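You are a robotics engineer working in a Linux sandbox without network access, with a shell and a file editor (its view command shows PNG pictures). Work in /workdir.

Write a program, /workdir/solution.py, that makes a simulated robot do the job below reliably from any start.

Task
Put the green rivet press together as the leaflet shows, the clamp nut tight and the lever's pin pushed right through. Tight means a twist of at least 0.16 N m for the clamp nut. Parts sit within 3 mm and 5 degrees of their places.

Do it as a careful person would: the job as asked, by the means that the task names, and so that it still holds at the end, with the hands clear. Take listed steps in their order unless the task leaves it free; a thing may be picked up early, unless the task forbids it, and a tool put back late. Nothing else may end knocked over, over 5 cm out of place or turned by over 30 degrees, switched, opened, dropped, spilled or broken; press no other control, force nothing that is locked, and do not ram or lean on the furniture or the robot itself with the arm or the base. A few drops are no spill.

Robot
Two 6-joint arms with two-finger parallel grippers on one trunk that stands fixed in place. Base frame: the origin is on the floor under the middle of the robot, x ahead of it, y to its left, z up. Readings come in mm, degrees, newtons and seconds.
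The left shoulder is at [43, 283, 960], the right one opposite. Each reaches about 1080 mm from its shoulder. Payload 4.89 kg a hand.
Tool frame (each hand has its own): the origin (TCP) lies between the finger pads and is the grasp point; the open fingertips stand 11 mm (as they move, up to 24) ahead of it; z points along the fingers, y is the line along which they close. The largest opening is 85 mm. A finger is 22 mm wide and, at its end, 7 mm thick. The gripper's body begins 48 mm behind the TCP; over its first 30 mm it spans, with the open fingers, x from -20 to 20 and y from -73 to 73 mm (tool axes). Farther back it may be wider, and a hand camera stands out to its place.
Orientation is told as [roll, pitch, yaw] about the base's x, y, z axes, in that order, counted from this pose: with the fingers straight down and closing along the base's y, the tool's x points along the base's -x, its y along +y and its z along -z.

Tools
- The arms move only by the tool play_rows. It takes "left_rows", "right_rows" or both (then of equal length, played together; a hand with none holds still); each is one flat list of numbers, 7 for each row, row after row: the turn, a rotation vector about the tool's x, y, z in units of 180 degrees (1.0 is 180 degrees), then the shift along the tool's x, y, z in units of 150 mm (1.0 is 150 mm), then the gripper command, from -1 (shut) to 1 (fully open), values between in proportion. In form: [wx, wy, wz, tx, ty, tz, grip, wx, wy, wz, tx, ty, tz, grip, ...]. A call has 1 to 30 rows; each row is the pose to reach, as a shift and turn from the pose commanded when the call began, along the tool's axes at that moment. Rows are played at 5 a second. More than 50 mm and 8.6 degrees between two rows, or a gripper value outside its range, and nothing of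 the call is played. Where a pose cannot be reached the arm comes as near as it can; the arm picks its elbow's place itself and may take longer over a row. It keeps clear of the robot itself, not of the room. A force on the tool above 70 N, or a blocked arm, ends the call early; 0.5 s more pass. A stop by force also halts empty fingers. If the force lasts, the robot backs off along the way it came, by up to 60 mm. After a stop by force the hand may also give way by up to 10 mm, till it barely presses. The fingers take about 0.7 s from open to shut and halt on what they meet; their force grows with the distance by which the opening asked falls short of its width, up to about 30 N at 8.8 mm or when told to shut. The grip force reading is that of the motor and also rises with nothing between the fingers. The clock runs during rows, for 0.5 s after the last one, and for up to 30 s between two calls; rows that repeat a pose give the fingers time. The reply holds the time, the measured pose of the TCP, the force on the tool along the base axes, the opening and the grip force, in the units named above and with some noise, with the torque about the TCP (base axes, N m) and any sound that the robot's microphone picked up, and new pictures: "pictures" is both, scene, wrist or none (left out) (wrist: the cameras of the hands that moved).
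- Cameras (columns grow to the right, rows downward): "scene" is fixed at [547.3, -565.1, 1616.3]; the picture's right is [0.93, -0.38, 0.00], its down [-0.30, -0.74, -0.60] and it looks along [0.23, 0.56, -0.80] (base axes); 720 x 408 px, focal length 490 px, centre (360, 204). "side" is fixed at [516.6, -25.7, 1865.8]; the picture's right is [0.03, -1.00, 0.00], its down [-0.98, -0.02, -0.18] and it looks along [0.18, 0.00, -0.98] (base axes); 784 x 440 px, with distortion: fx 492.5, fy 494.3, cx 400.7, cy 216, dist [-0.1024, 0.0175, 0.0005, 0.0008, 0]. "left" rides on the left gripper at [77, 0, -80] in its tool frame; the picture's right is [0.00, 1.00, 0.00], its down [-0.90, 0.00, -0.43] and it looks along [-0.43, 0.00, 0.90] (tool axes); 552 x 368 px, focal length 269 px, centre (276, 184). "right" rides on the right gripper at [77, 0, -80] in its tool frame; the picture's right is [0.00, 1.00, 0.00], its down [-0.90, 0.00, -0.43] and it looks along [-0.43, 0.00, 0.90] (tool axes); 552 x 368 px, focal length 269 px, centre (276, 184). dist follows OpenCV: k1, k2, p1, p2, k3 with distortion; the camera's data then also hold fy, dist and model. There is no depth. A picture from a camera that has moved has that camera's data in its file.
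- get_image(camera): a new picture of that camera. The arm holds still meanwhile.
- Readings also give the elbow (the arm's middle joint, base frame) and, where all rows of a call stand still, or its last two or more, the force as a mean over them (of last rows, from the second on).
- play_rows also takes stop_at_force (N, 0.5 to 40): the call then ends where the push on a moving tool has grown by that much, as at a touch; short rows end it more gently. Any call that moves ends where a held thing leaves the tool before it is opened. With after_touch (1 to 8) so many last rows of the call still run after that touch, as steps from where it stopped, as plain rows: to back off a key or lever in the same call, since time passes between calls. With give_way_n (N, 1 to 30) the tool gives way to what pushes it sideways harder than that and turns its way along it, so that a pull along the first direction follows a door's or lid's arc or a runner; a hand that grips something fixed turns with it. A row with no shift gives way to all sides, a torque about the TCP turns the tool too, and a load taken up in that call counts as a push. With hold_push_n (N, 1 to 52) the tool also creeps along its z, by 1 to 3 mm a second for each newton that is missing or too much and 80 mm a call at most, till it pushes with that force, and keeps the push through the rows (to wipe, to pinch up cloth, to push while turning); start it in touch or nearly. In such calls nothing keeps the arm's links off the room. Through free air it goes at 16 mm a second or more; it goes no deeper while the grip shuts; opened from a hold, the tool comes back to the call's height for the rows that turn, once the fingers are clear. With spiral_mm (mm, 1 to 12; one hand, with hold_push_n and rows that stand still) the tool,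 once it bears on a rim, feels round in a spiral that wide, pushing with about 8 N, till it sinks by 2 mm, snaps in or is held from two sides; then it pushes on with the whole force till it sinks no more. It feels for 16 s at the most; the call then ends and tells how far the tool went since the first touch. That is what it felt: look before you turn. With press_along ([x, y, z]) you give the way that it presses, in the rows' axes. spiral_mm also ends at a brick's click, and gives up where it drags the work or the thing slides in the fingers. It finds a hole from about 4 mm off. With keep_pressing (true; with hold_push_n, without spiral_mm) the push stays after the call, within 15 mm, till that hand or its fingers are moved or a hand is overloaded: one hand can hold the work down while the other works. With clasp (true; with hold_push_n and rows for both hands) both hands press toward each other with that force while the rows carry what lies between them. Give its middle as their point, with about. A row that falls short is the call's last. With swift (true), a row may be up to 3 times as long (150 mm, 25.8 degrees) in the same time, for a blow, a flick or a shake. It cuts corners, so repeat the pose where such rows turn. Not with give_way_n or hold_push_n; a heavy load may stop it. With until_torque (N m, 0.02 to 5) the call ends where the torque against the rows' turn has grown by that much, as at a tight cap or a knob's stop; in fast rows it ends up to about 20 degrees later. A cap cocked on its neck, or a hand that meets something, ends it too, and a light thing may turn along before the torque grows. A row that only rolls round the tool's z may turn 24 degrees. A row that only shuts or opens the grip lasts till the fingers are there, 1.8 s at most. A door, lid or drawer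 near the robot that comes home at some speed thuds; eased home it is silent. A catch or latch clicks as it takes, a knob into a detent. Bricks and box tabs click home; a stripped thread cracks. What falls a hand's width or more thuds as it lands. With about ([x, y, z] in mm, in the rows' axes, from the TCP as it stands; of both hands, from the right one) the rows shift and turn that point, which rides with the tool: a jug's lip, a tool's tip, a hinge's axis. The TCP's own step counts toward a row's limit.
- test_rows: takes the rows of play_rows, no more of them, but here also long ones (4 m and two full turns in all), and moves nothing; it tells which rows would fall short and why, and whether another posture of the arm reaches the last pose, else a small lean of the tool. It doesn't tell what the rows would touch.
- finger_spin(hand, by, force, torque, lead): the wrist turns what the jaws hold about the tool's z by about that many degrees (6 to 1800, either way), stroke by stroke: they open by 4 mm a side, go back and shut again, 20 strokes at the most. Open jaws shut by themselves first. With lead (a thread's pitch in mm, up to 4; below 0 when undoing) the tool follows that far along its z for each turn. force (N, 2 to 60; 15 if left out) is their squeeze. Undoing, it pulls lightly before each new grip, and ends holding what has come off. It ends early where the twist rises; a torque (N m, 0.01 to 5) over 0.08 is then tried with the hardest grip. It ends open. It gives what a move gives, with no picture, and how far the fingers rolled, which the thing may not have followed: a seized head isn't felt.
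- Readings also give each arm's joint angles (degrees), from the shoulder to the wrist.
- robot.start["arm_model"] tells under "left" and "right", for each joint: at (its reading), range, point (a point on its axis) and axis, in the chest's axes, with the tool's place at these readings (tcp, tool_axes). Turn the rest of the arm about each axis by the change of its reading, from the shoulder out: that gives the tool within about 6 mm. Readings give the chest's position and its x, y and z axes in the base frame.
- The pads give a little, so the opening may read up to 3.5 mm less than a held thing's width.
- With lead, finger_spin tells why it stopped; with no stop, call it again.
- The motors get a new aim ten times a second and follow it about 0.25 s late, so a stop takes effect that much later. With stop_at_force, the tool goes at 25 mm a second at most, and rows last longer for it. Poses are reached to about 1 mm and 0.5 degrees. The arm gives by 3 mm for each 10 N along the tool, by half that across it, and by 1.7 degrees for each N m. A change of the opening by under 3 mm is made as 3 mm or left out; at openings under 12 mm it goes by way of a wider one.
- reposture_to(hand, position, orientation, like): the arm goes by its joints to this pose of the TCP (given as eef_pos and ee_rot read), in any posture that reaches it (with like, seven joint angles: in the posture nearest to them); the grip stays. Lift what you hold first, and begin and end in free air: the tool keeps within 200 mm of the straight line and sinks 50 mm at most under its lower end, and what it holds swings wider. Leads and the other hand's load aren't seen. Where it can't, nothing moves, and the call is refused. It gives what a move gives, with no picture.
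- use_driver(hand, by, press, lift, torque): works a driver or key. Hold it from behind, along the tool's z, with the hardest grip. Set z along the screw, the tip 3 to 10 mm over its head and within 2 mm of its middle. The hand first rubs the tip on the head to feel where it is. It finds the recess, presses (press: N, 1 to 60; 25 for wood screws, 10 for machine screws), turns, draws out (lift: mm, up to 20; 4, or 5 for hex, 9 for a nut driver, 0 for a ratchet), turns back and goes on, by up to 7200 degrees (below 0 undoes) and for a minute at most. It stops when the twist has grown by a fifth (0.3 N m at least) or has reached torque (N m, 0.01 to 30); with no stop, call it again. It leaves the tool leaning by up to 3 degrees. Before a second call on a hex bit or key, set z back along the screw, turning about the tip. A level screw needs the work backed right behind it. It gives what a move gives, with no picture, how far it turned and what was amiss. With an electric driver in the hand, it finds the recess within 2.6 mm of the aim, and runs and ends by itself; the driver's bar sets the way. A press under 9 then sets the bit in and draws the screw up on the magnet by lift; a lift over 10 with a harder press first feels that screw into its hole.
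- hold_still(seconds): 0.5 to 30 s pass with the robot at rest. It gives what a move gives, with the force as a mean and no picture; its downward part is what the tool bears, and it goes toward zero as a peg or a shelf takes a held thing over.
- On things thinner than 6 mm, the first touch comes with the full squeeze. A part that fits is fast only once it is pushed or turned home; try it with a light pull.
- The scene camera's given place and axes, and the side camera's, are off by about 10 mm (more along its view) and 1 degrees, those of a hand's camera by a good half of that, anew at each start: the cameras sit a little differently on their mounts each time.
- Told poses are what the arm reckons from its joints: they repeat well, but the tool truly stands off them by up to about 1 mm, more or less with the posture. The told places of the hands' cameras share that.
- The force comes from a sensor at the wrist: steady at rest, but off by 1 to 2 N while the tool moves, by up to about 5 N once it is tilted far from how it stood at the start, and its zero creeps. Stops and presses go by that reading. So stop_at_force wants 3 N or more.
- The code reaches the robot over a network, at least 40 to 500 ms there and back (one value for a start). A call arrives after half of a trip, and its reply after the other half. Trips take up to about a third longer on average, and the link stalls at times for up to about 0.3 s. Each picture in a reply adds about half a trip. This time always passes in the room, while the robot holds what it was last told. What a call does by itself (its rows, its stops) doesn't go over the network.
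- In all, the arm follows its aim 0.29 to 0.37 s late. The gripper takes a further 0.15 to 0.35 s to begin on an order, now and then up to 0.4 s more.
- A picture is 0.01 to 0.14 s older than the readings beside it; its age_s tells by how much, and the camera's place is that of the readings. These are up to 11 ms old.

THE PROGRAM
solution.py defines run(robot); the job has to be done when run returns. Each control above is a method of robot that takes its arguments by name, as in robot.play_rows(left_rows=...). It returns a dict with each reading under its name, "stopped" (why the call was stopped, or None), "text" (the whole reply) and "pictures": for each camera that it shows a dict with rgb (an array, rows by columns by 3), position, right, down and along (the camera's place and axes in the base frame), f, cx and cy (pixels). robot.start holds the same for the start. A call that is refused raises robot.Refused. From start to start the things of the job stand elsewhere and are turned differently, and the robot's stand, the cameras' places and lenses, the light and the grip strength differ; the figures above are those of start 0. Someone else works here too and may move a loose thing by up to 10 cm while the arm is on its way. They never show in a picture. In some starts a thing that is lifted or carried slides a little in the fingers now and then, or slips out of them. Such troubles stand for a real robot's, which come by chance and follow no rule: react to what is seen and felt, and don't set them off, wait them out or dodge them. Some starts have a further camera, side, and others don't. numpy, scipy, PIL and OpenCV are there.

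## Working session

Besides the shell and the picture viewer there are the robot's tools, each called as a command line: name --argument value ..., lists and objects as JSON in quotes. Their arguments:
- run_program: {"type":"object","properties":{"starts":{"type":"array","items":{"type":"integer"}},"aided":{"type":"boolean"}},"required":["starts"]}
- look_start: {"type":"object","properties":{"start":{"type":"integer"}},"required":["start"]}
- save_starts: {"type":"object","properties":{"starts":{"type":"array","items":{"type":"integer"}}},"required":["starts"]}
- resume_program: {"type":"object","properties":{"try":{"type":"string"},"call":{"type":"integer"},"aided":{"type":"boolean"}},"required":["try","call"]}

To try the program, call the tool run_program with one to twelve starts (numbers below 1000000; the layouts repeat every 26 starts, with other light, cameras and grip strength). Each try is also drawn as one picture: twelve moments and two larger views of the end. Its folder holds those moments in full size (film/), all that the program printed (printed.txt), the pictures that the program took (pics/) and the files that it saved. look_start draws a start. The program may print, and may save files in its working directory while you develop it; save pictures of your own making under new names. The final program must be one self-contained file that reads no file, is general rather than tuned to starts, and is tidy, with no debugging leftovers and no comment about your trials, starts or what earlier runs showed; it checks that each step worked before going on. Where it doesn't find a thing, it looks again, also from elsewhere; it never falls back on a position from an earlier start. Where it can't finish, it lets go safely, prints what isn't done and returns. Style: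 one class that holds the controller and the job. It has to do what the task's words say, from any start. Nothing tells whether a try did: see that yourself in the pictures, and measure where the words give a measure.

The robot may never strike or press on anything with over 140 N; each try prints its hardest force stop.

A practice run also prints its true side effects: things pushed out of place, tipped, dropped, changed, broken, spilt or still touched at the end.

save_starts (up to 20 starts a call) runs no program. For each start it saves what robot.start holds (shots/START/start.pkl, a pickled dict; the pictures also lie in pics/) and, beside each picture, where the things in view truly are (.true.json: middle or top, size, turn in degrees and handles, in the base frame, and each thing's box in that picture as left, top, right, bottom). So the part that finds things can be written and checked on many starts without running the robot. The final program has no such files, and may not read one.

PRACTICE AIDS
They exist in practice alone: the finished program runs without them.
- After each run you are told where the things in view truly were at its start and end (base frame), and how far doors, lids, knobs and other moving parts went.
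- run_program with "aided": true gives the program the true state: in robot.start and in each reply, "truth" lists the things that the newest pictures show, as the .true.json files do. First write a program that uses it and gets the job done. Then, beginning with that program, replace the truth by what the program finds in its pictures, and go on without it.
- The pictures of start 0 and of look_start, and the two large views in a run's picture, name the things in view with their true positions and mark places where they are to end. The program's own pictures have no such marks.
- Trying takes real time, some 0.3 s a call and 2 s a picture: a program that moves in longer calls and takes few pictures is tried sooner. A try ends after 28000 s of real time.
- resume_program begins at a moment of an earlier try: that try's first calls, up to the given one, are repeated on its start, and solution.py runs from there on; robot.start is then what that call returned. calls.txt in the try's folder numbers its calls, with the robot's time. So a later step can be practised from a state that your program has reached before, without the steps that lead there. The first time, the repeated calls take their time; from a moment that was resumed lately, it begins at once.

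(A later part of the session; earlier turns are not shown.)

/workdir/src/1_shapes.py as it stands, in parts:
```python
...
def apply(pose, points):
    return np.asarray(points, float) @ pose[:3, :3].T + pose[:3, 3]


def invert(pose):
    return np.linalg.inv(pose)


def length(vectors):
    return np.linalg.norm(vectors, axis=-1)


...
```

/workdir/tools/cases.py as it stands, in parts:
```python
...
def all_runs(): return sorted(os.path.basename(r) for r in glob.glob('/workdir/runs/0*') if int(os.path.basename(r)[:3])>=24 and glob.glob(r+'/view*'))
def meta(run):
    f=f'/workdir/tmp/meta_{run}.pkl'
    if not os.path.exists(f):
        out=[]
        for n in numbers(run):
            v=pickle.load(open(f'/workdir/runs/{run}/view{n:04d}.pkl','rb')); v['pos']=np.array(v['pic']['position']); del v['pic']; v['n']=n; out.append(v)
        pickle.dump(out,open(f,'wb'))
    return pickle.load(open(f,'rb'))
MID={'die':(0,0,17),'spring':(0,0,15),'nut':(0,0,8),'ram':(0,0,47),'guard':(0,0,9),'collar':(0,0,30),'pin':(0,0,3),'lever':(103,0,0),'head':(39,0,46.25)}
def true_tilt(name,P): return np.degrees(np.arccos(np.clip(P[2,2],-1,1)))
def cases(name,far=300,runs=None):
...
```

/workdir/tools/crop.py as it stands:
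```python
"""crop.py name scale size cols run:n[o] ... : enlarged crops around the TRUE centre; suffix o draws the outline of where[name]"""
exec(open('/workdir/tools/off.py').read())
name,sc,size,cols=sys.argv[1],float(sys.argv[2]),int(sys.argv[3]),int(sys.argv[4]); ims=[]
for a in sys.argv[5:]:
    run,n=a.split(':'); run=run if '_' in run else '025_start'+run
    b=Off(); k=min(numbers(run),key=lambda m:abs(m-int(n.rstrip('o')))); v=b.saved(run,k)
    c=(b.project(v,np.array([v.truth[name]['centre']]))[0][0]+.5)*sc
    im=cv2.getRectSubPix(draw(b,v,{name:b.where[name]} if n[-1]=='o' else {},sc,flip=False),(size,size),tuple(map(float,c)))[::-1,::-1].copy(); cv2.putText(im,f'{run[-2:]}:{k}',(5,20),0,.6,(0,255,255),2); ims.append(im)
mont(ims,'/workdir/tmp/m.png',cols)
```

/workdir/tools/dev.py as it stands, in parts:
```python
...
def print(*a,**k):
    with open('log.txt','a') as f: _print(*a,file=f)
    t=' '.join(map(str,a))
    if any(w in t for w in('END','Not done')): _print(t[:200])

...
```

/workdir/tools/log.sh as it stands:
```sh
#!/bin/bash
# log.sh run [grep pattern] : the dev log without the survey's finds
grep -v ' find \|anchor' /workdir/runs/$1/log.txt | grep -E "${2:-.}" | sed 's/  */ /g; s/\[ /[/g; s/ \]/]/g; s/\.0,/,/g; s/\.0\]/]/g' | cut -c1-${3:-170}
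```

```bash
cd /workdir; for s in 0 2 4 6 7; do echo == $s; tools/log.sh 031_start$s 'TROUBLE|LOSE|SOUND|STOP|PECKS|standoff|pinned|ROLL|SHORT|push pin|push lever|sits lever|nip' 170; done; echo; tools/log.sh 031_start1 . 170 | sed -n '/STEP fit ram/,$p' | head -70
```

```text
== 0
[114 342s] LOSE die err [-1.7 0.1 2.9] true [790, 0, 763] yaw -45 tilt 0
[114 342s] TROUBLE RuntimeError('the die does not sit in its place') ['logged', 'fit']
 STOP 324 stopped in row 20 (left hand): the torque grew by the amount asked; the commanded pose is now the measured one
[348 906s] nip True -4 -4 -4 -4 -4 -3 9 8 11 11 12 14 14 15 16 18 19 19 21 22
[409 1026s] LOSE ram err [-0.3 1.1 3.8] true [789, 0, 844] yaw 144 tilt 1
[409 1026s] TROUBLE RuntimeError('the ram does not sit in its place') ['logged', 'fit']
[502 1203s] push lever -0.3 [0.3, 0, -3.4]
[512 1222s] push pin -4.1 [-12.1, -0.3, -0.2]
[514 1225s] pinned True [-0.8 0. 1.3] [7.2, -0.8, -4.7]
[517 1229s] standoff 1.7 err [-0.8 0. 0.8] true [778, 37, 901] yaw -90 tilt 91
[523 1240s] standoff 2.4 err [-1.9 0.2 1.9] true [778, 37, 900] yaw -90 tilt 93
[529 1252s] standoff 2.6 err [-1.1 0.9 1.9] true [777, 36, 900] yaw -90 tilt 93
[535 1264s] standoff 2.7 err [-1. -0.1 1.8] true [777, 37, 900] yaw -90 tilt 93
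[548 1280s] sits lever True [0.8 0.5 0.] sup 0.81 col 0.41 err [0.1 1.4 0.4] true [790, -66, 898] yaw -90 tilt 2
== 2
[95 257s] LOSE die err [-1.4 -0.1 3.] true [790, 0, 763] yaw -46 tilt 0
[95 257s] TROUBLE RuntimeError('the die does not sit in its place') ['logged', 'fit']
[172 402s] push collar PECKS 4.7 4.6 4.4 4.3 4.5 4.5 4.4 [-0.1, 0.1, 0.7]
[172 402s] TROUBLE RuntimeError('the collar does not go in') ['logged', 'fit', 'insert', 'insert']
 STOP 352 stopped in row 21 (left hand): the torque grew by the amount asked; the commanded pose is now the measured one
[373 876s] nip True 1 1 1 1 1 1 16 17 17 20 21 19 23 22 24 25 29
[381 888s] LOSE spring err [-47.7 81.4 0.3] true [941, 51, 755] yaw 79 tilt 0
[415 945s] TROUBLE RuntimeError('the spring has shifted in the fingers') ['logged', 'fit', 'insert', 'insert']
[470 1020s] push spring PECKS 2.6 2.1 2.1 2.6 3.0 2.9 2.8 [-0.5, -0.3, 0.6]
[470 1020s] TROUBLE RuntimeError('the spring does not go in') ['logged', 'fit', 'insert', 'insert']
[593 1236s] push lever 0.4 [-0.3, 0.3, -1.8]
[603 1253s] push pin -3.7 [0, -0.3, -1.3]
[605 1256s] pinned True [-0.6 -0.4 0.5] [2.9, -0.7, -2.8]
[608 1260s] standoff 1.2 err [-0.1 0. 1.] true [781, 36, 901] yaw -88 tilt 89
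[621 1274s] sits lever True [-0.2 0.5 0.1] sup 0.84 col 0.43 err [0.2 0.6 0.5] true [789, -66, 898] yaw -90 tilt 2
== 4
 STOP 303 stopped in row 21 (left hand): the torque grew by the amount asked; the commanded pose is now the measured one
[319 798s] nip True 0 0 1 1 0 1 20 21 22 23 24 26
[352 853s] LOSE spring err [-0.3 -1.5 3.] true [840, -50, 864] yaw -117 tilt 1
[352 853s] TROUBLE RuntimeError('the spring does not sit in its place') ['logged', 'fit']
[385 914s] LOSE ram err [-0.7 -0.8 2.4] true [840, -50, 844] yaw 145 tilt 1
[385 914s] TROUBLE RuntimeError('the ram does not sit in its place') ['logged', 'fit']
[470 1062s] push lever -0.5 [1.2, -2, -2.7]
[482 1081s] push pin -3.5 [-2.1, -1.4, 0.1]
[484 1085s] pinned True [0.6 0. 0.7] [2.9, -2.3, -2.7]
[487 1088s] standoff 1.8 err [-0.8 -0.8 1.2] true [831, -13, 900] yaw -89 tilt 91
[493 1099s] standoff 1.6 err [-0.7 -0.8 1.3] true [831, -13, 900] yaw -89 tilt 91
[499 1110s] standoff 2.1 err [-1. -0.9 1.4] true [831, -13, 900] yaw -89 tilt 91
[505 1121s] standoff 1.5 err [-1.4 -1.1 1.3] true [832, -13, 900] yaw -89 tilt 91
[515 1132s] sits lever True [0.4 0.4 0.2] sup 0.79 col 0.39 err [-0.4 0.6 -0.1] true [840, -116, 898] yaw -90 tilt 3
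== 6
[112 334s] LOSE die err [-0.6 -0.4 2.9] true [790, -50, 763] yaw -135 tilt 0
[112 334s] TROUBLE RuntimeError('the die does not sit in its place') ['logged', 'fit']
[206 513s] push head PECKS 19.4 1.6 [-0.8, 0.2, -1.7]
 STOP 330 stopped in row 25 (left hand): the torque grew by the amount asked; the commanded pose is now the measured one
[342 848s] nip True -1 1 0 0 0 0 29 28
[373 908s] push spring PECKS 3.8 0.8 [-0.5, -0.1, 1.5]
[400 958s] ROLL 50.083212749714725
[405 975s] LOSE lever err [-0.3 -0.7 0.5] true [730, -323, 751] yaw 76 tilt 45
[487 1127s] push lever 0.7 [-0.3, -0.3, -1.3]
[500 1149s] push pin PECKS 22.7 -1.4 [-15.1, 1.4, 1.8]
[502 1153s] pinned True [0. -0.7 -0.2] [1.5, -2.3, -0.1]
[505 1156s] standoff 1.8 err [-0.7 0.4 1.7] true [782, -14, 900] yaw -88 tilt 90
[511 1167s] standoff 2.1 err [-0.8 0.4 1.9] true [782, -14, 900] yaw -85 tilt 93
[517 1178s] standoff 2.2 err [-1. -0.3 1.9] true [782, -14, 900] yaw -80 tilt 93
[523 1190s] standoff 2.4 err [-1. -0.2 1.9] true [782, -14, 900] yaw -78 tilt 93
[536 1204s] sits lever True [0.1 -0.6 0.7] sup 0.81 col 0.39 err [0. -0.2 0.7] true [790, -116, 898] yaw -90 tilt 2
== 7
[104 292s] LOSE die err [-1.2 0.5 2.1] true [790, 0, 763] yaw -135 tilt 0
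[104 292s] TROUBLE RuntimeError('the die does not sit in its place') ['logged', 'fit']
[126 343s] LOSE guard err [46. 86.2 -0.7] true [858, 349, 749] yaw -16 tilt 0
 STOP 326 stopped in row 22 (left hand): the torque grew by the amount asked; the commanded pose is now the measured one
[348 853s] nip True 0 -1 0 0 0 0 10 14 15 15 18 17 21 23 22 22 23 23
[388 918s] push spring PECKS 2.5 2.4 2.4 2.4 -0.5 [-1.2, -0.7, 3.5]
[507 1132s] push lever PECKS 21.5 21.9 21.8 -0.8 [-0.5, -1.1, -3]
[526 1163s] push pin PECKS 20.9 20.5 20.1 -2.2 [-10.9, -0.8, 0.4]
[528 1167s] pinned True [-1.6 -0.2 0.8] [3.1, 1.2, -3.3]
[531 1170s] standoff 3.9 err [-1.6 0.2 0.4] true [779, 36, 900] yaw -90 tilt 91
[537 1181s] standoff 4.6 err [-3.3 1. 0.6] true [780, 35, 900] yaw -86 tilt 93
[543 1193s] standoff 3.3 err [-2. 1. 0.6] true [780, 35, 900] yaw -86 tilt 93
[549 1204s] standoff 3.1 err [-1.9 0. 0.6] true [780, 36, 900] yaw -88 tilt 92
[562 1218s] sits lever True [0.1 -0.3 -0.3] sup 0.82 col 0.39 err [-0.3 1.5 -1.1] true [790, -67, 898] yaw -90 tilt 2

[424 1202s] STEP fit ram cpu 221
[424 1202s] plan ram right cost 2.4 open 46 w 28 pick [814.9 -293.5 845.1] yaw 0 lean 10 -> [839.2 -53.2 902.7] yaw 75 lean 10 8s
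[428 1218s] polish ram col 0.73 sup 0.84 err [0.4 -0.3 0.2] true [818, -293, 787] yaw -124 tilt 0
[431 1224s] polish ram col 0.78 sup 0.86 err [0.8 -0.4 0.2] true [818, -293, 787] yaw -124 tilt 0
[437 1235s] hold ram gap 27.6 shift [-0.2 -0.1 -0.1] turn [0.1 0. -0.] sup 0.82 err [0.6 0.7 0.3] true [818, -294, 832] yaw -124 tilt 0
 STOP 438 stopped in row 13 (right hand): the held thing left the tool; the commanded pose is now the measured one
[438 1239s] TROUBLE RuntimeError('the right hand was stopped on its way') ['logged', 'fit', 'present', 'travel']
ram: the right hand was stopped on its way
[438 1239s] LOSE ram err [11.7 135.3 121.2] true [818, -294, 832] yaw -124 tilt 0
[449 1264s] sits ram False [-0.6 0. 1.8] sup 0.43 col 0.03 err [61.4 120. 96.7] true [778, -170, 750] yaw -151 tilt 84
[454 1272s] refind ram [756.8 -197.5 770.6] up 0.1 views 1 col 0.48 sup 0.47 err [-21.2 -27.5 20.6] 4s
[457 1280s] refind ram [776.5 -171.6 750.6] up 0.1 views 2 col 0.38 sup 0.48 err [-1.5 -1.6 0.6] 6s
[460 1292s] refind ram [761.7 -177.7 750.7] up 0.1 views 3 col 0.36 sup 0.45 err [-16.3 -7.7 0.7] 9s
[463 1307s] refind ram [761.1 -204.6 750.6] up 0.1 views 4 col 0.21 sup 0.52 err [-16.9 -34.6 0.6] 9s
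[463 1307s] plan ram right cost 6.7 open 46 w 28 pick [760.3 -145.6 772.6] yaw -89 lean 45 -> [839.9 -66.8 905.6] yaw -90 lean -40 1s
[466 1324s] polish ram col 0.17 sup 0.40 err [-25. -24.6 0.6] true [778, -170, 750] yaw -151 tilt 84
[466 1324s] LOSE ram err [-16.9 -34.6 0.6] true [778, -170, 750] yaw -151 tilt 84
[470 1335s] refind ram [763.1 -173.8 750.6] up 0.1 views 1 col 0.58 sup 0.44 err [-14.9 -3.8 0.6] 3s
[473 1342s] refind ram [761.8 -180.2 750.7] up 0.1 views 2 col 0.61 sup 0.57 err [-16.2 -10.2 0.7] 6s
[473 1342s] plan ram right cost 5.5 open 46 w 28 pick [760.1 -128.9 772.8] yaw -88 lean 30 -> [844.4 -67. 898.] yaw -75 lean -55 1s
[476 1358s] polish ram col 0.19 sup 0.52 err [-23.6 -22.4 0.6] true [778, -170, 750] yaw -151 tilt 84
[476 1358s] plan ram right cost 4.8 open 46 w 28 pick [755.1 -141. 772.8] yaw -91 lean 30 -> [844.3 -67. 898.] yaw -76 lean -55 1s
[479 1363s] polish ram col 0.20 sup 0.48 err [-25.3 -27.1 0.6] true [778, -170, 750] yaw -151 tilt 84
[482 1368s] polish ram col 0.20 sup 0.58 err [-22.4 -40.3 0.5] true [778, -170, 750] yaw -151 tilt 84
[482 1368s] plan ram right cost 10.8 open 46 w 28 pick [755.2 -150.2 773.6] yaw -90 lean 45 -> [839.8 -67.7 906.8] yaw -91 lean -40 0s
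[485 1373s] polish ram col 0.23 sup 0.46 err [-23.4 -58.6 0.3] true [778, -170, 750] yaw -151 tilt 84
[485 1373s] plan ram none 0s
[485 1373s] RELAY ram right cost 9.0 open 46 w 28 pick [754.9 -200.8 776.4] yaw 89 lean 30 -> [719.8 -49.7 776.7] yaw -45 lean 30 1s
[489 1387s] polish ram col 0.30 sup 0.39 err [-23.4 -57.3 0.3] true [778, -170, 750] yaw -151 tilt 84
[489 1387s] LOSE ram err [-23.4 -58.6 0.3] true [778, -170, 750] yaw -151 tilt 84
[493 1396s] refind ram [764.1 -178.8 750.6] up 0.1 views 1 col 0.61 sup 0.55 err [-13.9 -8.8 0.6] 3s
[496 1403s] refind ram [757.5 -172.7 770.7] up 0.1 views 2 col 0.47 sup 0.44 err [-20.5 -2.7 20.7] 6s
[499 1415s] refind ram [761.6 -193.8 750.8] up 0.1 views 3 col 0.35 sup 0.45 err [-16.4 -23.8 0.8] 8s
[502 1430s] refind ram [761.8 -146.8 787.2] up -1.0 views 4 col 0.27 sup 0.28 err [-16.2 23.2 37.2] 8s
[527 1494s] refind ram [762.5 -177.4 750.7] up 0.1 views 10 col 0.49 sup 0.45 err [-15.5 -7.4 0.7] 15s
[530 1516s] refind ram [762.5 -177.5 750.7] up 0.1 views 11 col 0.51 sup 0.46 err [-15.5 -7.5 0.7] 15s
[530 1516s] plan ram none 0s
[530 1516s] RELAY ram none 1s
[530 1516s] RELAY lever left cost 4.2 open 28 w 10 pick [754.9 -235.3 780.7] yaw -90 lean 30 -> [730.2 295.9 771.5] yaw -90 lean 34 2s
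[537 1555s] polish lever col 0.73 sup 0.80 err [-0.9 4.7 0.7] true [756, -261, 758] yaw -89 tilt 3
[542 1563s] polish lever col 0.61 sup 0.67 err [-1.1 5.7 0.6] true [756, -261, 758] yaw -89 tilt 3
[549 1576s] hold lever gap 10.1 shift [-0.4 0.1 0.3] turn [0. 0.1 0.1] sup 0.42 err [0.3 5.4 0.3] true [754, -261, 803] yaw -90 tilt 5
[554 1589s] hold lever gap 10.1 shift [-0.1 0.1 -0.1] turn [0. 0.5 0.4] sup 0.47 err [-0. 5.9 0.] true [730, 264, 806] yaw -90 tilt 2
 STOP 556 stopped in row 9 (left hand): the held thing left the tool; the commanded pose is now the measured one
[559 1600s] plan ram none 0s
[559 1600s] RELAY ram right cost 1.3 open 46 w 28 pick [764.4 -140.1 772.8] yaw 87 lean 10 -> [726.5 -56.5 772.7] yaw -45 lean 10 1s
[566 1620s] polish ram col 0.23 sup 0.31 err [-15.8 -5.8 0.7] true [778, -170, 750] yaw -151 tilt 84
[566 1620s] LOSE ram err [-15.5 -7.5 0.7] true [778, -170, 750] yaw -151 tilt 84
[571 1630s] refind ram [781.9 -168. 750.7] up 0.1 views 1 col 0.31 sup 0.36 err [3.9 2. 0.7] 4s
[575 1639s] refind ram [739.9 -178.7 787.1] up 1.0 views 2 col 0.21 sup 0.40 err [-38.1 -8.7 37.1] 6s
[578 1651s] refind ram [763.6 -177.9 750.7] up 0.1 views 3 col 0.29 sup 0.31 err [-14.4 -7.9 0.7] 7s
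[581 1666s] refind ram [863.5 -24.8 807.1] up 1.0 views 4 col 0.10 sup 0.42 err [85.5 145.2 57.1] 8s
[604 1728s] refind ram [609.6 -516.4 787.1] up -1.0 views 10 col 0.28 sup 0.33 err [-168.4 -346.4 37.1] 16s
[608 1754s] refind ram [763.6 -178. 750.7] up 0.1 views 11 col 0.28 sup 0.31 err [-14.4 -8. 0.7] 18s
[612 1782s] refind ram [763.6 -178. 750.7] up 0.1 views 12 col 0.28 sup 0.31 err [-14.4 -8. 0.7] 18s
[616 1812s] refind ram [763.6 -177.9 750.7] up 0.1 views 13 col 0.29 sup 0.32 err [-14.4 -7.9 0.7] 18s
[620 1840s] TROUBLE RuntimeError('the ram is not to be seen') ['fit', 'fetch', 'bring_near', 'locate']
ram: the ram is not to be seen
[631 1863s] sits ram False [-0.5 0.2 1.7] sup 0.47 col 0.03 err [61.5 120.2 96.6] true [778, -170, 750] yaw -151 tilt 84
[634 1868s] refind ram [765.7 -164.9 750.6] up 0.1 views 1 col 0.17 sup 0.35 err [-12.3 5.1 0.6] 3s
[637 1875s] refind ram [741.8 -178.2 787.1] up 1.0 views 2 col 0.22 sup 0.37 err [-36.2 -8.2 37.1] 6s
[641 1888s] refind ram [764.2 -165.4 750.6] up 0.1 views 3 col 0.20 sup 0.35 err [-13.8 4.6 0.6] 8s
[644 1904s] refind ram [828.9 -62.2 806.9] up 1.0 views 4 col 0.45 sup 0.32 err [50.9 107.8 56.9] 8s
[672 1973s] refind ram [609.8 -520.8 787.1] up -1.0 views 10 col 0.27 sup 0.35 err [-168.2 -350.8 37.1] 16s
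[677 2001s] refind ram [605.5 238.5 807.1] up 1.0 views 11 col 0.19 sup 0.35 err [-172.5 408.5 57.1] 18s
[683 2033s] refind ram [829. -62.3 807.] up 1.0 views 12 col 0.22 sup 0.33 err [51. 107.7 57.] 21s
[689 2071s] refind ram [1080.7 -179.9 750.5] up 0.1 views 13 col 0.48 sup 0.47 err [302.7 -9.9 0.5] 22s
[694 2104s] TROUBLE RuntimeError('the ram is not to be seen') ['fit', 'fetch', 'bring_near', 'locate']
ram: the ram is not to be seen
[705 2127s] sits ram False [-0.8 0.3 2.1] sup 0.40 col 0.04 err [61.2 120.3 97.] true [778, -170, 750] yaw -151 tilt 84
```

View /workdir/runs/031_start0/film.png

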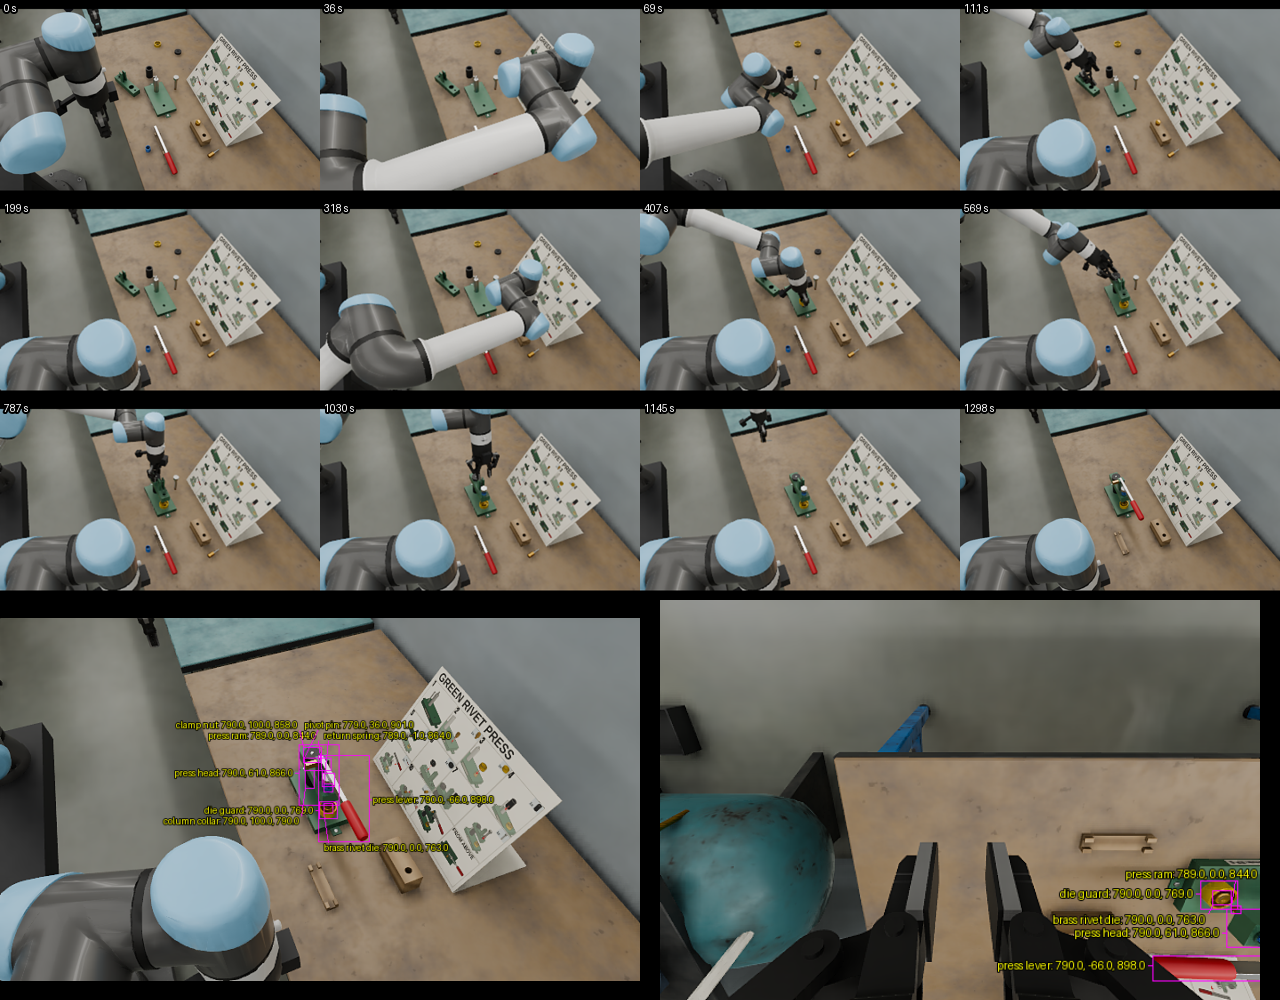

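```bash
cd /workdir; export OMP_NUM_THREADS=1 OPENBLAS_NUM_THREADS=1; python tools/crop.py ram 3 400 4 031_start1:454 031_start1:457 031_start1:460 031_start1:463 031_start1:466 031_start1:473 031_start1:571 031_start1:575; cp tmp/m.png tmp/m1.png; ls runs/031_start0 | grep view | tail -14 | tr '\n' ' '; python tools/crop.py pin 5 400 4 031_start0:517 031_start0:535 031_start0:536 031_start0:547 031_start0:548 031_start7:531 031_start7:550 031_start7:561; tools/log.sh 031_start2 . 150 | sed -n '/STEP fit spring/,/STEP fit ram/p'
```

```text
view0509.pkl view0512.pkl view0517.pkl view0523.pkl view0529.pkl view0535.pkl view0536.pkl view0537.pkl view0539.pkl view0540.pkl view0542.pkl view0543.pkl view0547.pkl view0548.pkl [376 879s] STEP fit spring cpu 120
[376 879s] plan spring left cost 2.1 open 40 w 22 pick [890.7 133.9 779.6] yaw -30 lean 10 -> [789.1 -3.9 889.] yaw 74 lean 11 2s
[381 888s] polish spring col 0.00 sup 0.00 err [-41.6 67.2 0.3] true [941, 51, 755] yaw 79 tilt 0
[381 888s] LOSE spring err [-47.7 81.4 0.3] true [941, 51, 755] yaw 79 tilt 0
[385 893s] refind spring [940.6 50.1 755.3] up 1.0 views 1 col 0.57 sup 0.73 err [-0.4 -0.9 0.3] 1s
[388 896s] refind spring [940.8 50.2 755.4] up 1.0 views 2 col 0.65 sup 0.77 err [-0.2 -0.8 0.4] 1s
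[388 896s] plan spring right cost 3.0 open 40 w 22 pick [934.6 43.9 777.6] yaw 45 lean 30 -> [787.5 -9.4 886.8] yaw 74 lean 31 3s
[396 919s] polish spring col 0.58 sup 0.72 err [-0.5 -0.6 0.3] true [941, 51, 755] yaw 79 tilt 0
[399 923s] polish spring col 0.57 sup 0.78 err [-0. -0.2 0.1] true [941, 51, 755] yaw 79 tilt 0
[405 932s] hold spring gap 22.1 shift [-1.1 0.1 -0.6] turn [-0. -0. 0.] sup 0.79 err [0.9 0.9 -0.5] true [941, 50, 801] yaw 79 tilt 0
[410 940s] head [-0.3 0.8 60.2] [-0.1 0.3 -0.6] sup 0.65 err [0.5 -0.2 0.6] true [790, 61, 866] yaw -90 tilt 1
[410 940s] hold spring gap 22.1 shift [-0.9 0.1 -0.6] turn [0. -0. -0.] sup 0.56 err [0.4 0.2 0.2] true [789, -2, 873] yaw 109 tilt 0
[411 941s] correct spring 1.82 [0.2 1.6 0.8] [0.1 0. -0.]
[412 941s] head [-0.2 0.8 60.1] [-0.1 0.3 -0.5] sup 0.61 err [0.5 -0.3 0.6] true [790, 61, 866] yaw -90 tilt 1
[412 941s] hold spring gap 22.1 shift [-0.9 -0. -0.6] turn [0. -0. -0.] sup 0.55 err [-0. 0.5 0.1] true [790, -1, 873] yaw 109 tilt 0
[413 943s] correct spring 1.02 [-0.4 0.2 0.9] [0.1 -0. -0.]
[415 945s] head [-0.4 0.8 60.1] [-0. 0.3 -0.6] sup 0.63 err [0.6 -0.2 0.5] true [790, 61, 866] yaw -90 tilt 1
[415 945s] hold spring gap 22.1 shift [-11.6 0. 8.2] turn [-0. 7.7 0.] sup 0.69 DOUBT err [3.8 13.8 -2.1] true [790, -1, 864] yaw 109 tilt 1
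[415 945s] push spring -1.0 [0.3, 0.5, 3.9]
[415 945s] TROUBLE RuntimeError('the spring has shifted in the fingers') ['logged', 'fit', 'insert', 'insert']
spring: the spring has shifted in the fingers
[424 960s] head [-0.4 0.8 60.4] [0. 0.4 -0.5] sup 0.67 err [0.6 -0.2 0.7] true [790, 61, 866] yaw -90 tilt 1
[424 960s] hold spring gap 22.1 shift [0.2 0.1 0.] turn [-0. 0. 0.] sup 0.53 DOUBT err [10.2 10. -0.] true [780, -11, 873] yaw 78 tilt 8
[425 962s] correct spring 1.38 [-0.5 0.6 0.9] [0.3 -0.2 -0.]
[426 962s] head [-0.7 1. 60.3] [0. 0.5 -0.3] sup 0.65 err [0.8 -0. 0.6] true [790, 61, 866] yaw -90 tilt 1
[426 962s] hold spring gap 22.1 shift [0. 0.2 0.2] turn [-0. 0. 0.] sup 0.58 DOUBT err [10.8 10.1 -0.5] true [778, -10, 875] yaw 78 tilt 8
[427 964s] correct spring 1.64 [1.5 -0.1 -0.6] [-0.4 0. 0.]
[428 964s] head [-0.5 0.9 60.5] [0.1 0.4 -0.4] sup 0.65 err [0.6 -0.2 0.8] true [790, 61, 866] yaw -90 tilt 1
[428 964s] hold spring gap 22.1 shift [0.1 0. 0.1] turn [-0. 0. 0.] sup 0.53 DOUBT err [10.9 9.7 -0.3] true [780, -10, 874] yaw 78 tilt 8
[429 966s] correct spring 1.24 [-1.2 -0.1 0.1] [0.3 -0.2 -0.]
[430 966s] head [-0.7 1. 60.2] [0. 0.5 -0.3] sup 0.65 err [0.8 -0. 0.5] true [790, 61, 866] yaw -90 tilt 1
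[430 966s] hold spring gap 22.1 shift [-0.3 -0.1 0.3] turn [-0. 0. 0.] sup 0.57 DOUBT err [11.1 10.5 -0.1] true [779, -10, 874] yaw 78 tilt 8
[431 967s] correct spring 0.68 [0.2 -0.6 -0.1] [0.1 0.2 0.]
[436 978s] ACROSS spring [762.4, 104.7, 959.1] [-0.3, -55, -74.6] 9s
[438 978s] head [-0.6 0.9 60.5] [0.1 0.5 -0.2] sup 0.68 err [0.7 -0.1 0.8] true [790, 61, 866] yaw -90 tilt 1
[438 978s] hold spring gap 22.1 shift [1.6 0.1 -2.3] turn [0. 0. -0.] sup 0.59 err [9.1 8.7 0.8] true [779, -11, 874] yaw 78 tilt 8
[439 980s] correct spring 3.18 [2.1 2.3 -0.7] [-0.3 -0. -0.]
[441 980s] head [-0.7 0.9 60.5] [0.1 0.5 -0.3] sup 0.71 err [0.8 -0.1 0.8] true [790, 61, 866] yaw -90 tilt 1
[441 980s] hold spring gap 22.1 shift [4.3 -0.2 2.] turn [0. -0. -0.] sup 0.58 err [7.1 6.8 -3.6] true [781, -9, 873] yaw 78 tilt 8
[442 983s] correct spring 5.57 [1.9 1.9 4.4] [0.4 -0.2 -0.]
[444 983s] head [-0.7 0.9 60.5] [0.1 0.5 -0.3] sup 0.66 err [0.7 -0.1 0.7] true [790, 61, 866] yaw -90 tilt 1
[444 983s] hold spring gap 22.1 shift [-5.7 -0.4 -0.5] turn [0. -0. -0.] sup 0.71 err [10.2 9.6 0.8] true [783, -7, 877] yaw 78 tilt 8
[445 985s] correct spring 5.64 [-3. -2.6 -3.7] [-0.3 0. -0.]
[447 985s] head [-0.6 0.9 60.5] [0.1 0.5 -0.2] sup 0.70 err [0.8 -0.1 0.8] true [790, 61, 866] yaw -90 tilt 1
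[447 985s] hold spring gap 22.1 shift [2.7 -0.2 -2.3] turn [-0. -0. 0.] sup 0.63 err [8.3 6.3 0.4] true [780, -9, 874] yaw 79 tilt 8
[448 988s] correct spring 3.22 [2. 2.5 -0.3] [0.2 0.2 0.]
[470 1020s] push spring PECKS 2.6 2.1 2.1 2.6 3.0 2.9 2.8 [-0.5, -0.3, 0.6]
[470 1020s] TROUBLE RuntimeError('the spring does not go in') ['logged', 'fit', 'insert', 'insert']
spring: the spring does not go in
[478 1034s] head [-0.3 0.7 60.1] [-0. 0.2 -0.2] sup 0.62 err [0.7 -0.2 0.6] true [790, 61, 866] yaw -90 tilt 1
[478 1034s] hold spring gap 22.1 shift [0.1 0.1 0.3] turn [-0. 0. 0.] sup 0.46 DOUBT err [3.7 9.9 0.2] true [787, -10, 873] yaw 109 tilt 8
[479 1035s] correct spring 1.16 [-0.5 -0.1 1.] [-0.3 0. 0.]
[482 1042s] ACROSS spring [790.4, 31.6, 1004.5] [0.1, -19.8, -89.9] 7s
[484 1042s] head [-0.1 0.7 60.2] [0.1 0.2 -0.2] sup 0.65 err [0.6 -0.4 0.7] true [790, 61, 866] yaw -90 tilt 1
[484 1042s] hold spring gap 22.1 shift [8.6 0.6 -7.2] turn [0. -5.8 -0.] sup 0.84 err [0.5 -1.2 0.8] true [786, -10, 874] yaw 109 tilt 8
[485 1046s] correct spring 13.03 [4.1 12.8 0.3] [-5.8 1.5 -0.]
[487 1046s] head [-0.2 0.7 60.3] [0. 0.3 -0.2] sup 0.68 err [0.6 -0.4 0.7] true [790, 61, 866] yaw -90 tilt 1
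[487 1046s] hold spring gap 22.1 shift [-0.2 0.4 0.] turn [0. -0. -0.] sup 0.70 err [-0.8 -0.1 0.8] true [791, 0, 873] yaw 109 tilt 2
[488 1048s] correct spring 0.59 [-0.1 -0.5 0.2] [0.3 0.2 0.]
[492 1056s] head [-0.3 0.7 60.2] [-0. 0.2 -0.2] sup 0.65 err [0.7 -0.2 0.6] true [790, 61, 866] yaw -90 tilt 1
[492 1056s] hold spring gap 21.6 shift [-0.6 -0.2 -0.6] turn [0. 6.4 -0.] sup 0.78 DOUBT err [0.1 -1. 2.1] true [790, 0, 864] yaw 116 tilt 2
[492 1056s] push spring -0.3 [-0.5, 0.3, 1.1]
[495 1060s] head [-0.4 0.5 60.2] [-0. 0.3 -0.] sup 0.64 err [0.6 -0.2 0.6] true [790, 61, 866] yaw -90 tilt 1
[495 1060s] sits spring True [-0.3 -0.6 1.] sup 0.84 col 0.62 err [-0. -0.8 2.] true [790, 0, 864] yaw 117 tilt 1
[496 1062s] STEP fit ram cpu 141
```

View /workdir/tmp/m1.png

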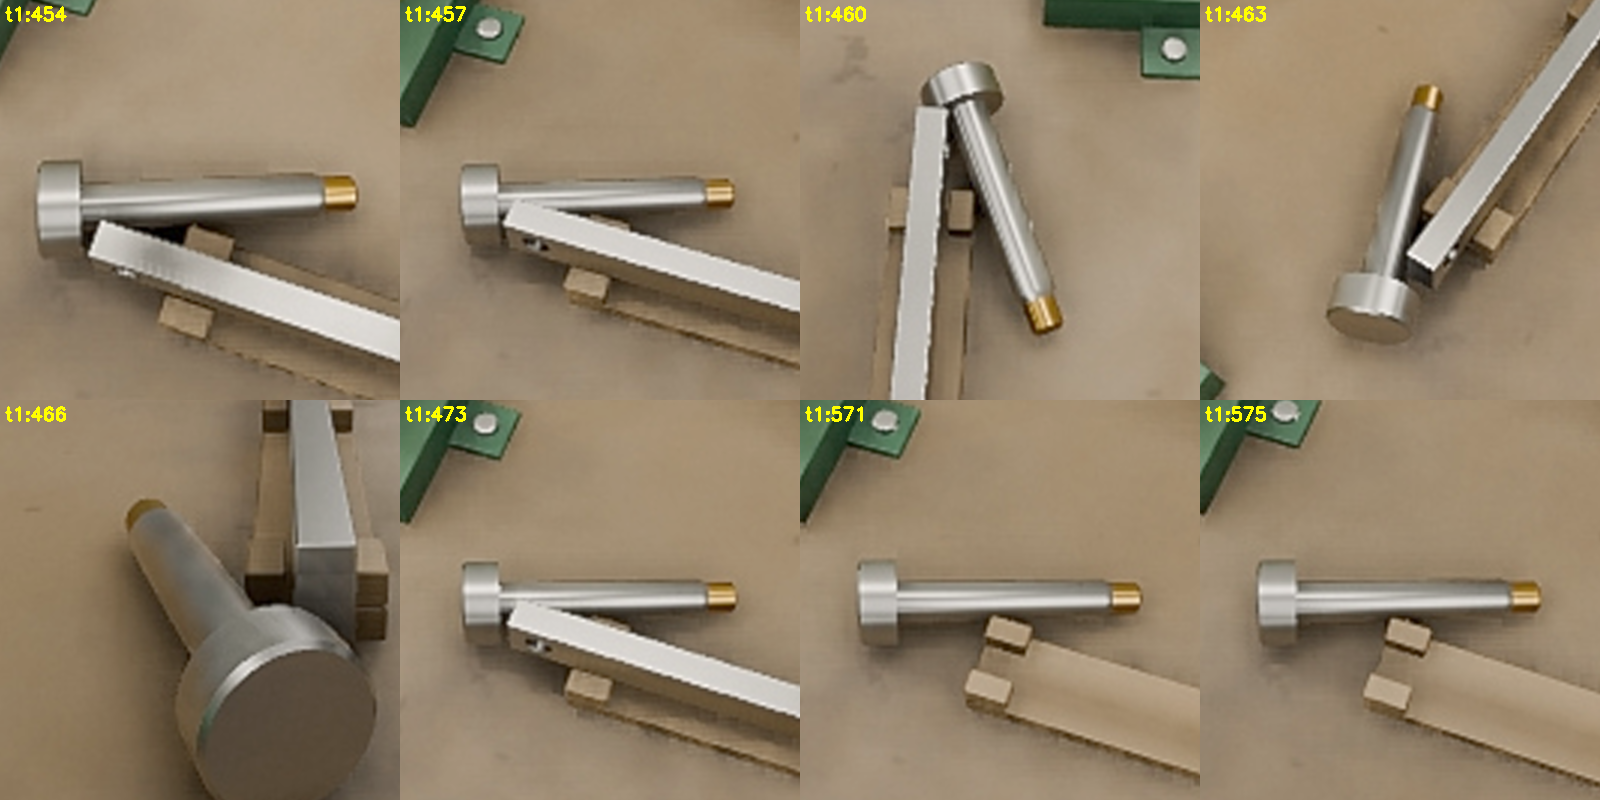

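View /workdir/tmp/m.png

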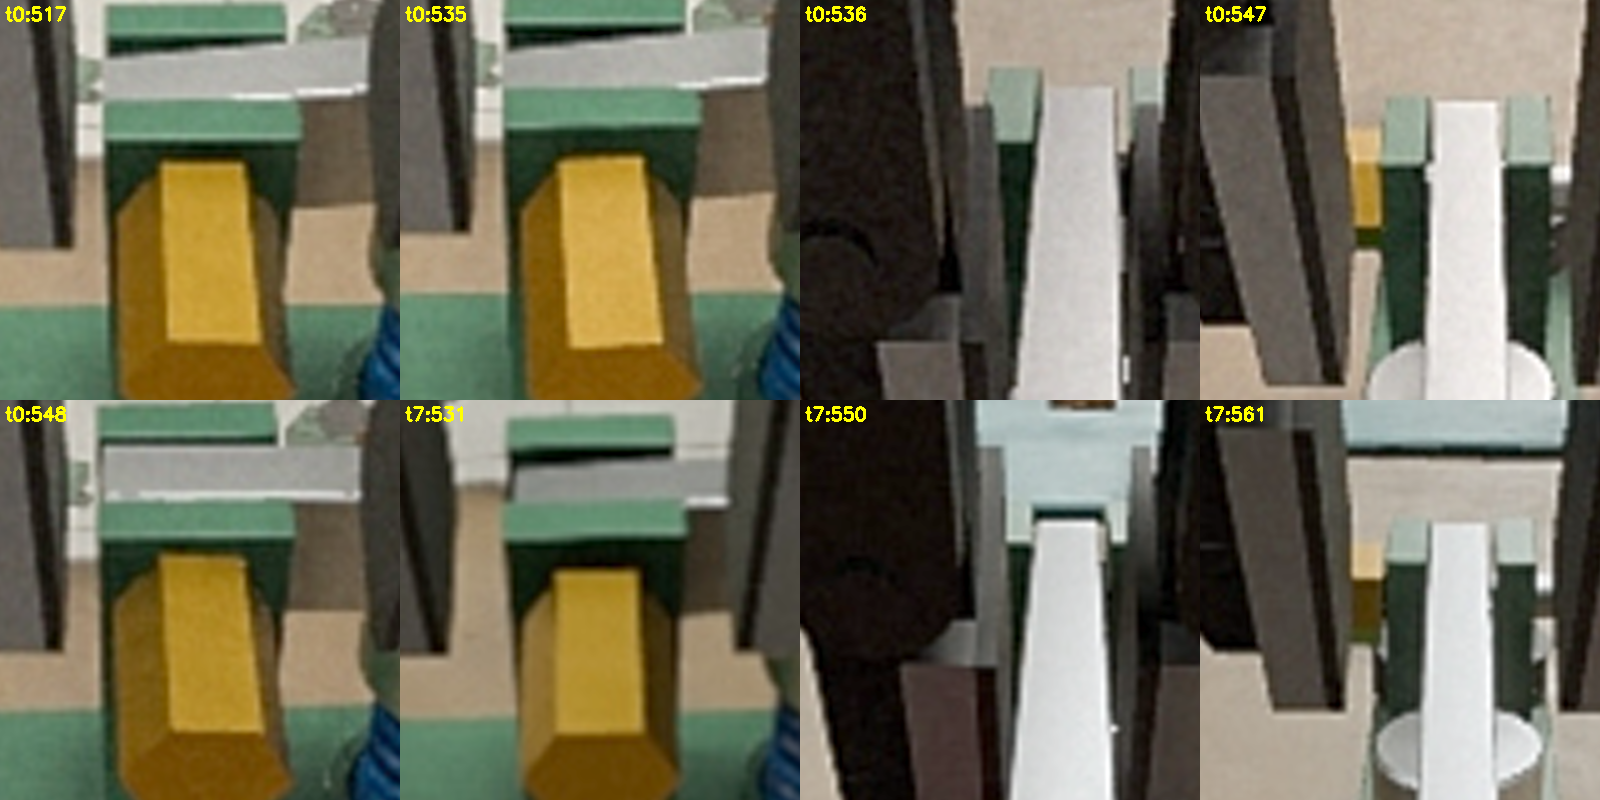

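```bash
cd /workdir; export OMP_NUM_THREADS=1 OPENBLAS_NUM_THREADS=1; cat > tmp/t33.py <<'E'
# true in-hand drift relative to the planned grip, per hold
exec(open('/workdir/tools/cases.py').read())
for run in all_runs():
    last={}
    for v in meta(run):
        for h,l in v['held'].items():
            t=(v['truth'] or {}).get(l['name'])
            if t is None or v['hand']!=h: continue
            T=v['tools'][h]; loc=apply(invert(T),t['centre']); key=(l['name'],l['origin'].tobytes())
            P=T@invert(l['reach']); nominal=apply(invert(l['reach']),MID[l['name']])
            prev=last.get(key,(nominal,0)); d=loc-prev[0]; dt=t['tilt']-true_tilt(l['name'],P)
            if length(d)>2.8 or abs(dt-prev[1])>4.5: print(run,v['n'],l['name'],'first' if key not in last else 'later','tool',d,'world',T[:3,:3]@d,f'tilt {dt-prev[1]:.0f} z {T[2,3]:.0f}')
            last[key]=(loc,dt)
E
python tmp/t33.py
```

```text
024_start0 563 lever first tool [-2.7 -0.2 -3.7] world [-0.1  1.2  4.4] tilt -1 z 818
024_start0 571 pin later tool [ 0.9 -0.8  0.2] world [ 0.1 -0.9 -0.7] tilt 50 z 1003
024_start0 583 lever later tool [-1.2 -0.7 -4.4] world [ 0.6 -0.2  4.6] tilt 4 z 924
024_start0 593 lever later tool [ 0.2  0.5 -0.1] world [-0.5 -0.2  0.1] tilt -10 z 950
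024_start0 606 lever later tool [-0.3  0.1 -2.9] world [-0.1 -0.4  2.9] tilt 6 z 923
024_start0 618 lever later tool [-0.3  0.3  0.5] world [-0.3  0.4 -0.5] tilt -12 z 948
024_start0 630 lever later tool [-0.8 -0.6 -4.7] world [0.6 0.4 4.8] tilt 4 z 925
024_start0 640 pin later tool [ 0.2 -0.  -0.8] world [-0.4 -0.   0.7] tilt -50 z 825
024_start0 651 lever later tool [0.9 0.8 0.3] world [-0.8 -0.9 -0.3] tilt -13 z 827
024_start0 692 lever later tool [-0.5 -0.6  0.4] world [ 0.6  0.6 -0.2] tilt -6 z 953
024_start0 696 pin later tool [ 0.3 -0.8 -0.1] world [-0.5 -0.7 -0.2] tilt 50 z 1001
024_start0 707 pin later tool [-0.2  0.6 -0.4] world [0.1 0.6 0.4] tilt -50 z 924
025_start2 359 spring first tool [ 3.6 -0.2  8.6] world [-1.8  0.9 -9.1] tilt -1 z 823
025_start2 389 spring later tool [ -1.4  -0.5 -20.2] world [-0.5  0.3 20.2] tilt -4 z 905
025_start2 391 spring later tool [0.2 0.6 0.4] world [ 0.6  0.1 -0.5] tilt 5 z 893
025_start4 468 lever first tool [ 3.4 -0.5 -1.9] world [-0.9 -3.6  0.9] tilt -0 z 816
025_start4 476 pin later tool [ 0.6 -0.2  0.6] world [-0.  -0.2 -0.9] tilt 50 z 1000
025_start4 493 pin later tool [0.7 0.3 0.2] world [-0.6  0.3 -0.4] tilt -50 z 923
025_start5 127 die later tool [ 1.7  0.1 -0.3] world [-1.3 -1.1  0. ] tilt 7 z 815
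025_start5 129 die later tool [ 0.4 -0.8 -0.8] world [ 0.2 -1.   0.7] tilt -10 z 813
025_start5 189 collar first tool [ 6.1 10.3 44.7] world [ -1.1  10.2 -45.1] tilt -0 z 852
025_start5 543 pin later tool [1.8 0.2 2.4] world [ 0.1  0.2 -2.9] tilt 47 z 1000
025_start5 559 pin later tool [-0.7  0.1  0.5] world [ 0.8  0.  -0.3] tilt -50 z 923
025_start5 573 pin later tool [ 0.1 -0.2 -0.3] world [-0.3 -0.2  0.1] tilt 49 z 1000
025_start5 590 pin later tool [-0.   0.2  0. ] world [ 0.   0.2 -0. ] tilt -50 z 923
025_start6 122 die later tool [-0.4  0.2 -8.2] world [-0.7  0.2  8.1] tilt 26 z 814
025_start6 124 die later tool [ 0.4 -0.1 -0. ] world [-0.3 -0.1 -0.2] tilt -46 z 802
025_start6 150 die later tool [-2.5  0.3 -3.7] world [0.1 0.3 4.4] tilt 2 z 866
025_start6 566 pin first tool [ 2.3  0.5 -2.1] world [-2.8  0.5  1.4] tilt 0 z 814
025_start7 485 pin later tool [0.1 0.3 0.4] world [ 0.3  0.1 -0.4] tilt 50 z 1041
025_start7 493 lever later tool [-0.1  0.3  6.2] world [-0.3  0.1 -6.2] tilt 13 z 924
025_start7 503 lever later tool [-0.3 -0.3 -0.3] world [0.3 0.4 0.2] tilt -28 z 947
025_start7 507 pin later tool [ 0.6  0.4 -0.3] world [-0.6  0.4  0.3] tilt -81 z 939
025_start7 530 pin later tool [-1.2 -0.4 -0.1] world [ 0.1 -0.9  0.9] tilt 80 z 1071
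025_start7 532 lever later tool [ 0.4  0.4 -0.6] world [-0.4 -0.3  0.7] tilt -5 z 947
025_start7 550 pin later tool [0.7 0.5 0.6] world [-0.6  0.5 -0.8] tilt -50 z 824
025_start7 608 lever first tool [0.8 0.1 0.5] world [ 0.6 -0.5 -0.5] tilt -9 z 816
025_start7 617 pin later tool [-1.1  0.2  0.4] world [ 1.  -0.3  0.4] tilt 49 z 1070
025_start7 667 pin later tool [-0.1  0.1 -0.6] world [-0.1  0.1  0.6] tilt -50 z 824
025_start7 716 lever first tool [ 0.4 -0.3  0.9] world [ 0.5  0.1 -0.9] tilt -10 z 815
025_start7 724 pin later tool [-1.2  0.4 -0.1] world [ 0.8 -0.6  0.9] tilt 50 z 1042
025_start7 781 pin later tool [ 0.2 -0.1  0.4] world [-0.1 -0.1 -0.4] tilt -50 z 824
025_start8 122 die later tool [-1.2  0.3 -8.1] world [0.  0.3 8.2] tilt 19 z 814
025_start8 124 die later tool [-0.1 -0.2  0.3] world [ 0.3 -0.1 -0.2] tilt -32 z 804
025_start8 416 spring first tool [ 1.  -1.2 -2.5] world [-1.8 -0.3  2.2] tilt -0 z 822
025_start8 500 pin first tool [ 1.1 -1.  -3.5] world [-2.8 -0.8  2.4] tilt 0 z 812
025_start8 528 pin later tool [0.2 1.  0.5] world [ 0.2  1.  -0.5] tilt 20 z 999
025_start8 540 lever later tool [-0.6 -0.5 -0.7] world [0.5 0.4 0.9] tilt 10 z 922
025_start8 549 lever later tool [0.2 0.4 0.4] world [-0.4 -0.1 -0.4] tilt -22 z 949
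025_start8 562 lever later tool [ 0.7 -0.7 -0.7] world [ 0.7 -0.8  0.6] tilt 10 z 923
025_start8 570 lever later tool [0.1 0.2 0.2] world [-0.2 -0.1 -0.1] tilt -22 z 951
025_start8 586 lever later tool [ 1.1  0.1 -0.7] world [-0.1 -1.   0.8] tilt 10 z 923
025_start8 606 lever later tool [ 0.7 -0.6  0.6] world [-0.1  1.  -0.3] tilt -22 z 826
025_start8 656 lever first tool [ 2.4  0.3 -1.5] world [1.6 2.2 0.8] tilt -2 z 816
025_start8 668 pin later tool [ 0.3  0.4 -0.2] world [-0.4  0.4 -0.1] tilt 50 z 999
025_start8 680 lever later tool [ 0.2  0.5 -0.6] world [-0.5 -0.3  0.5] tilt 12 z 922
025_start8 689 lever later tool [ 0.1 -0.5  0.1] world [ 0.5 -0.1 -0.1] tilt -23 z 949
025_start8 711 pin later tool [ 0.4 -0.7  0.6] world [-0.2 -0.7 -0.7] tilt -50 z 922
031_start0 489 pin later tool [-0.5  0.1  0.4] world [ 0.6 -0.2  0.1] tilt 79 z 977
031_start0 509 pin later tool [-0.3  0.7 -0. ] world [0.3 0.7 0.1] tilt -79 z 924
031_start1 182 head first tool [2.  0.7 2. ] world [ 0.1  1.  -2.7] tilt 4 z 881
031_start1 186 head later tool [ 4.  -0.9  0.3] world [ 0.9 -3.2 -2.5] tilt -3 z 891
031_start1 549 lever first tool [-4.8 -0.1  3. ] world [-0.1 -5.7 -0.3] tilt 1 z 825
031_start2 586 pin later tool [-0.4 -0.3  0.7] world [ 0.8 -0.5 -0.1] tilt 80 z 976
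031_start2 600 pin later tool [-0.   0.2 -0.1] world [0.  0.2 0.1] tilt -81 z 924
031_start4 457 pin later tool [-0.2  0.6  0.4] world [ 0.6  0.5 -0.1] tilt 80 z 976
031_start4 477 pin later tool [ 0.3  0.2 -0.3] world [-0.3  0.2  0.2] tilt -80 z 923
031_start6 480 pin later tool [0.3 0.6 0.3] world [ 0.3  0.5 -0.4] tilt 49 z 981
031_start6 494 pin later tool [-0.6 -0.1  0. ] world [ 0.6 -0.1  0.1] tilt -50 z 924
031_start7 485 pin later tool [-0.1  0.2  0.8] world [ 0.6  0.2 -0.6] tilt 50 z 980
031_start7 514 pin later tool [-0.3 -1.  -0.8] world [ 0.1 -1.   0.8] tilt -52 z 923
```

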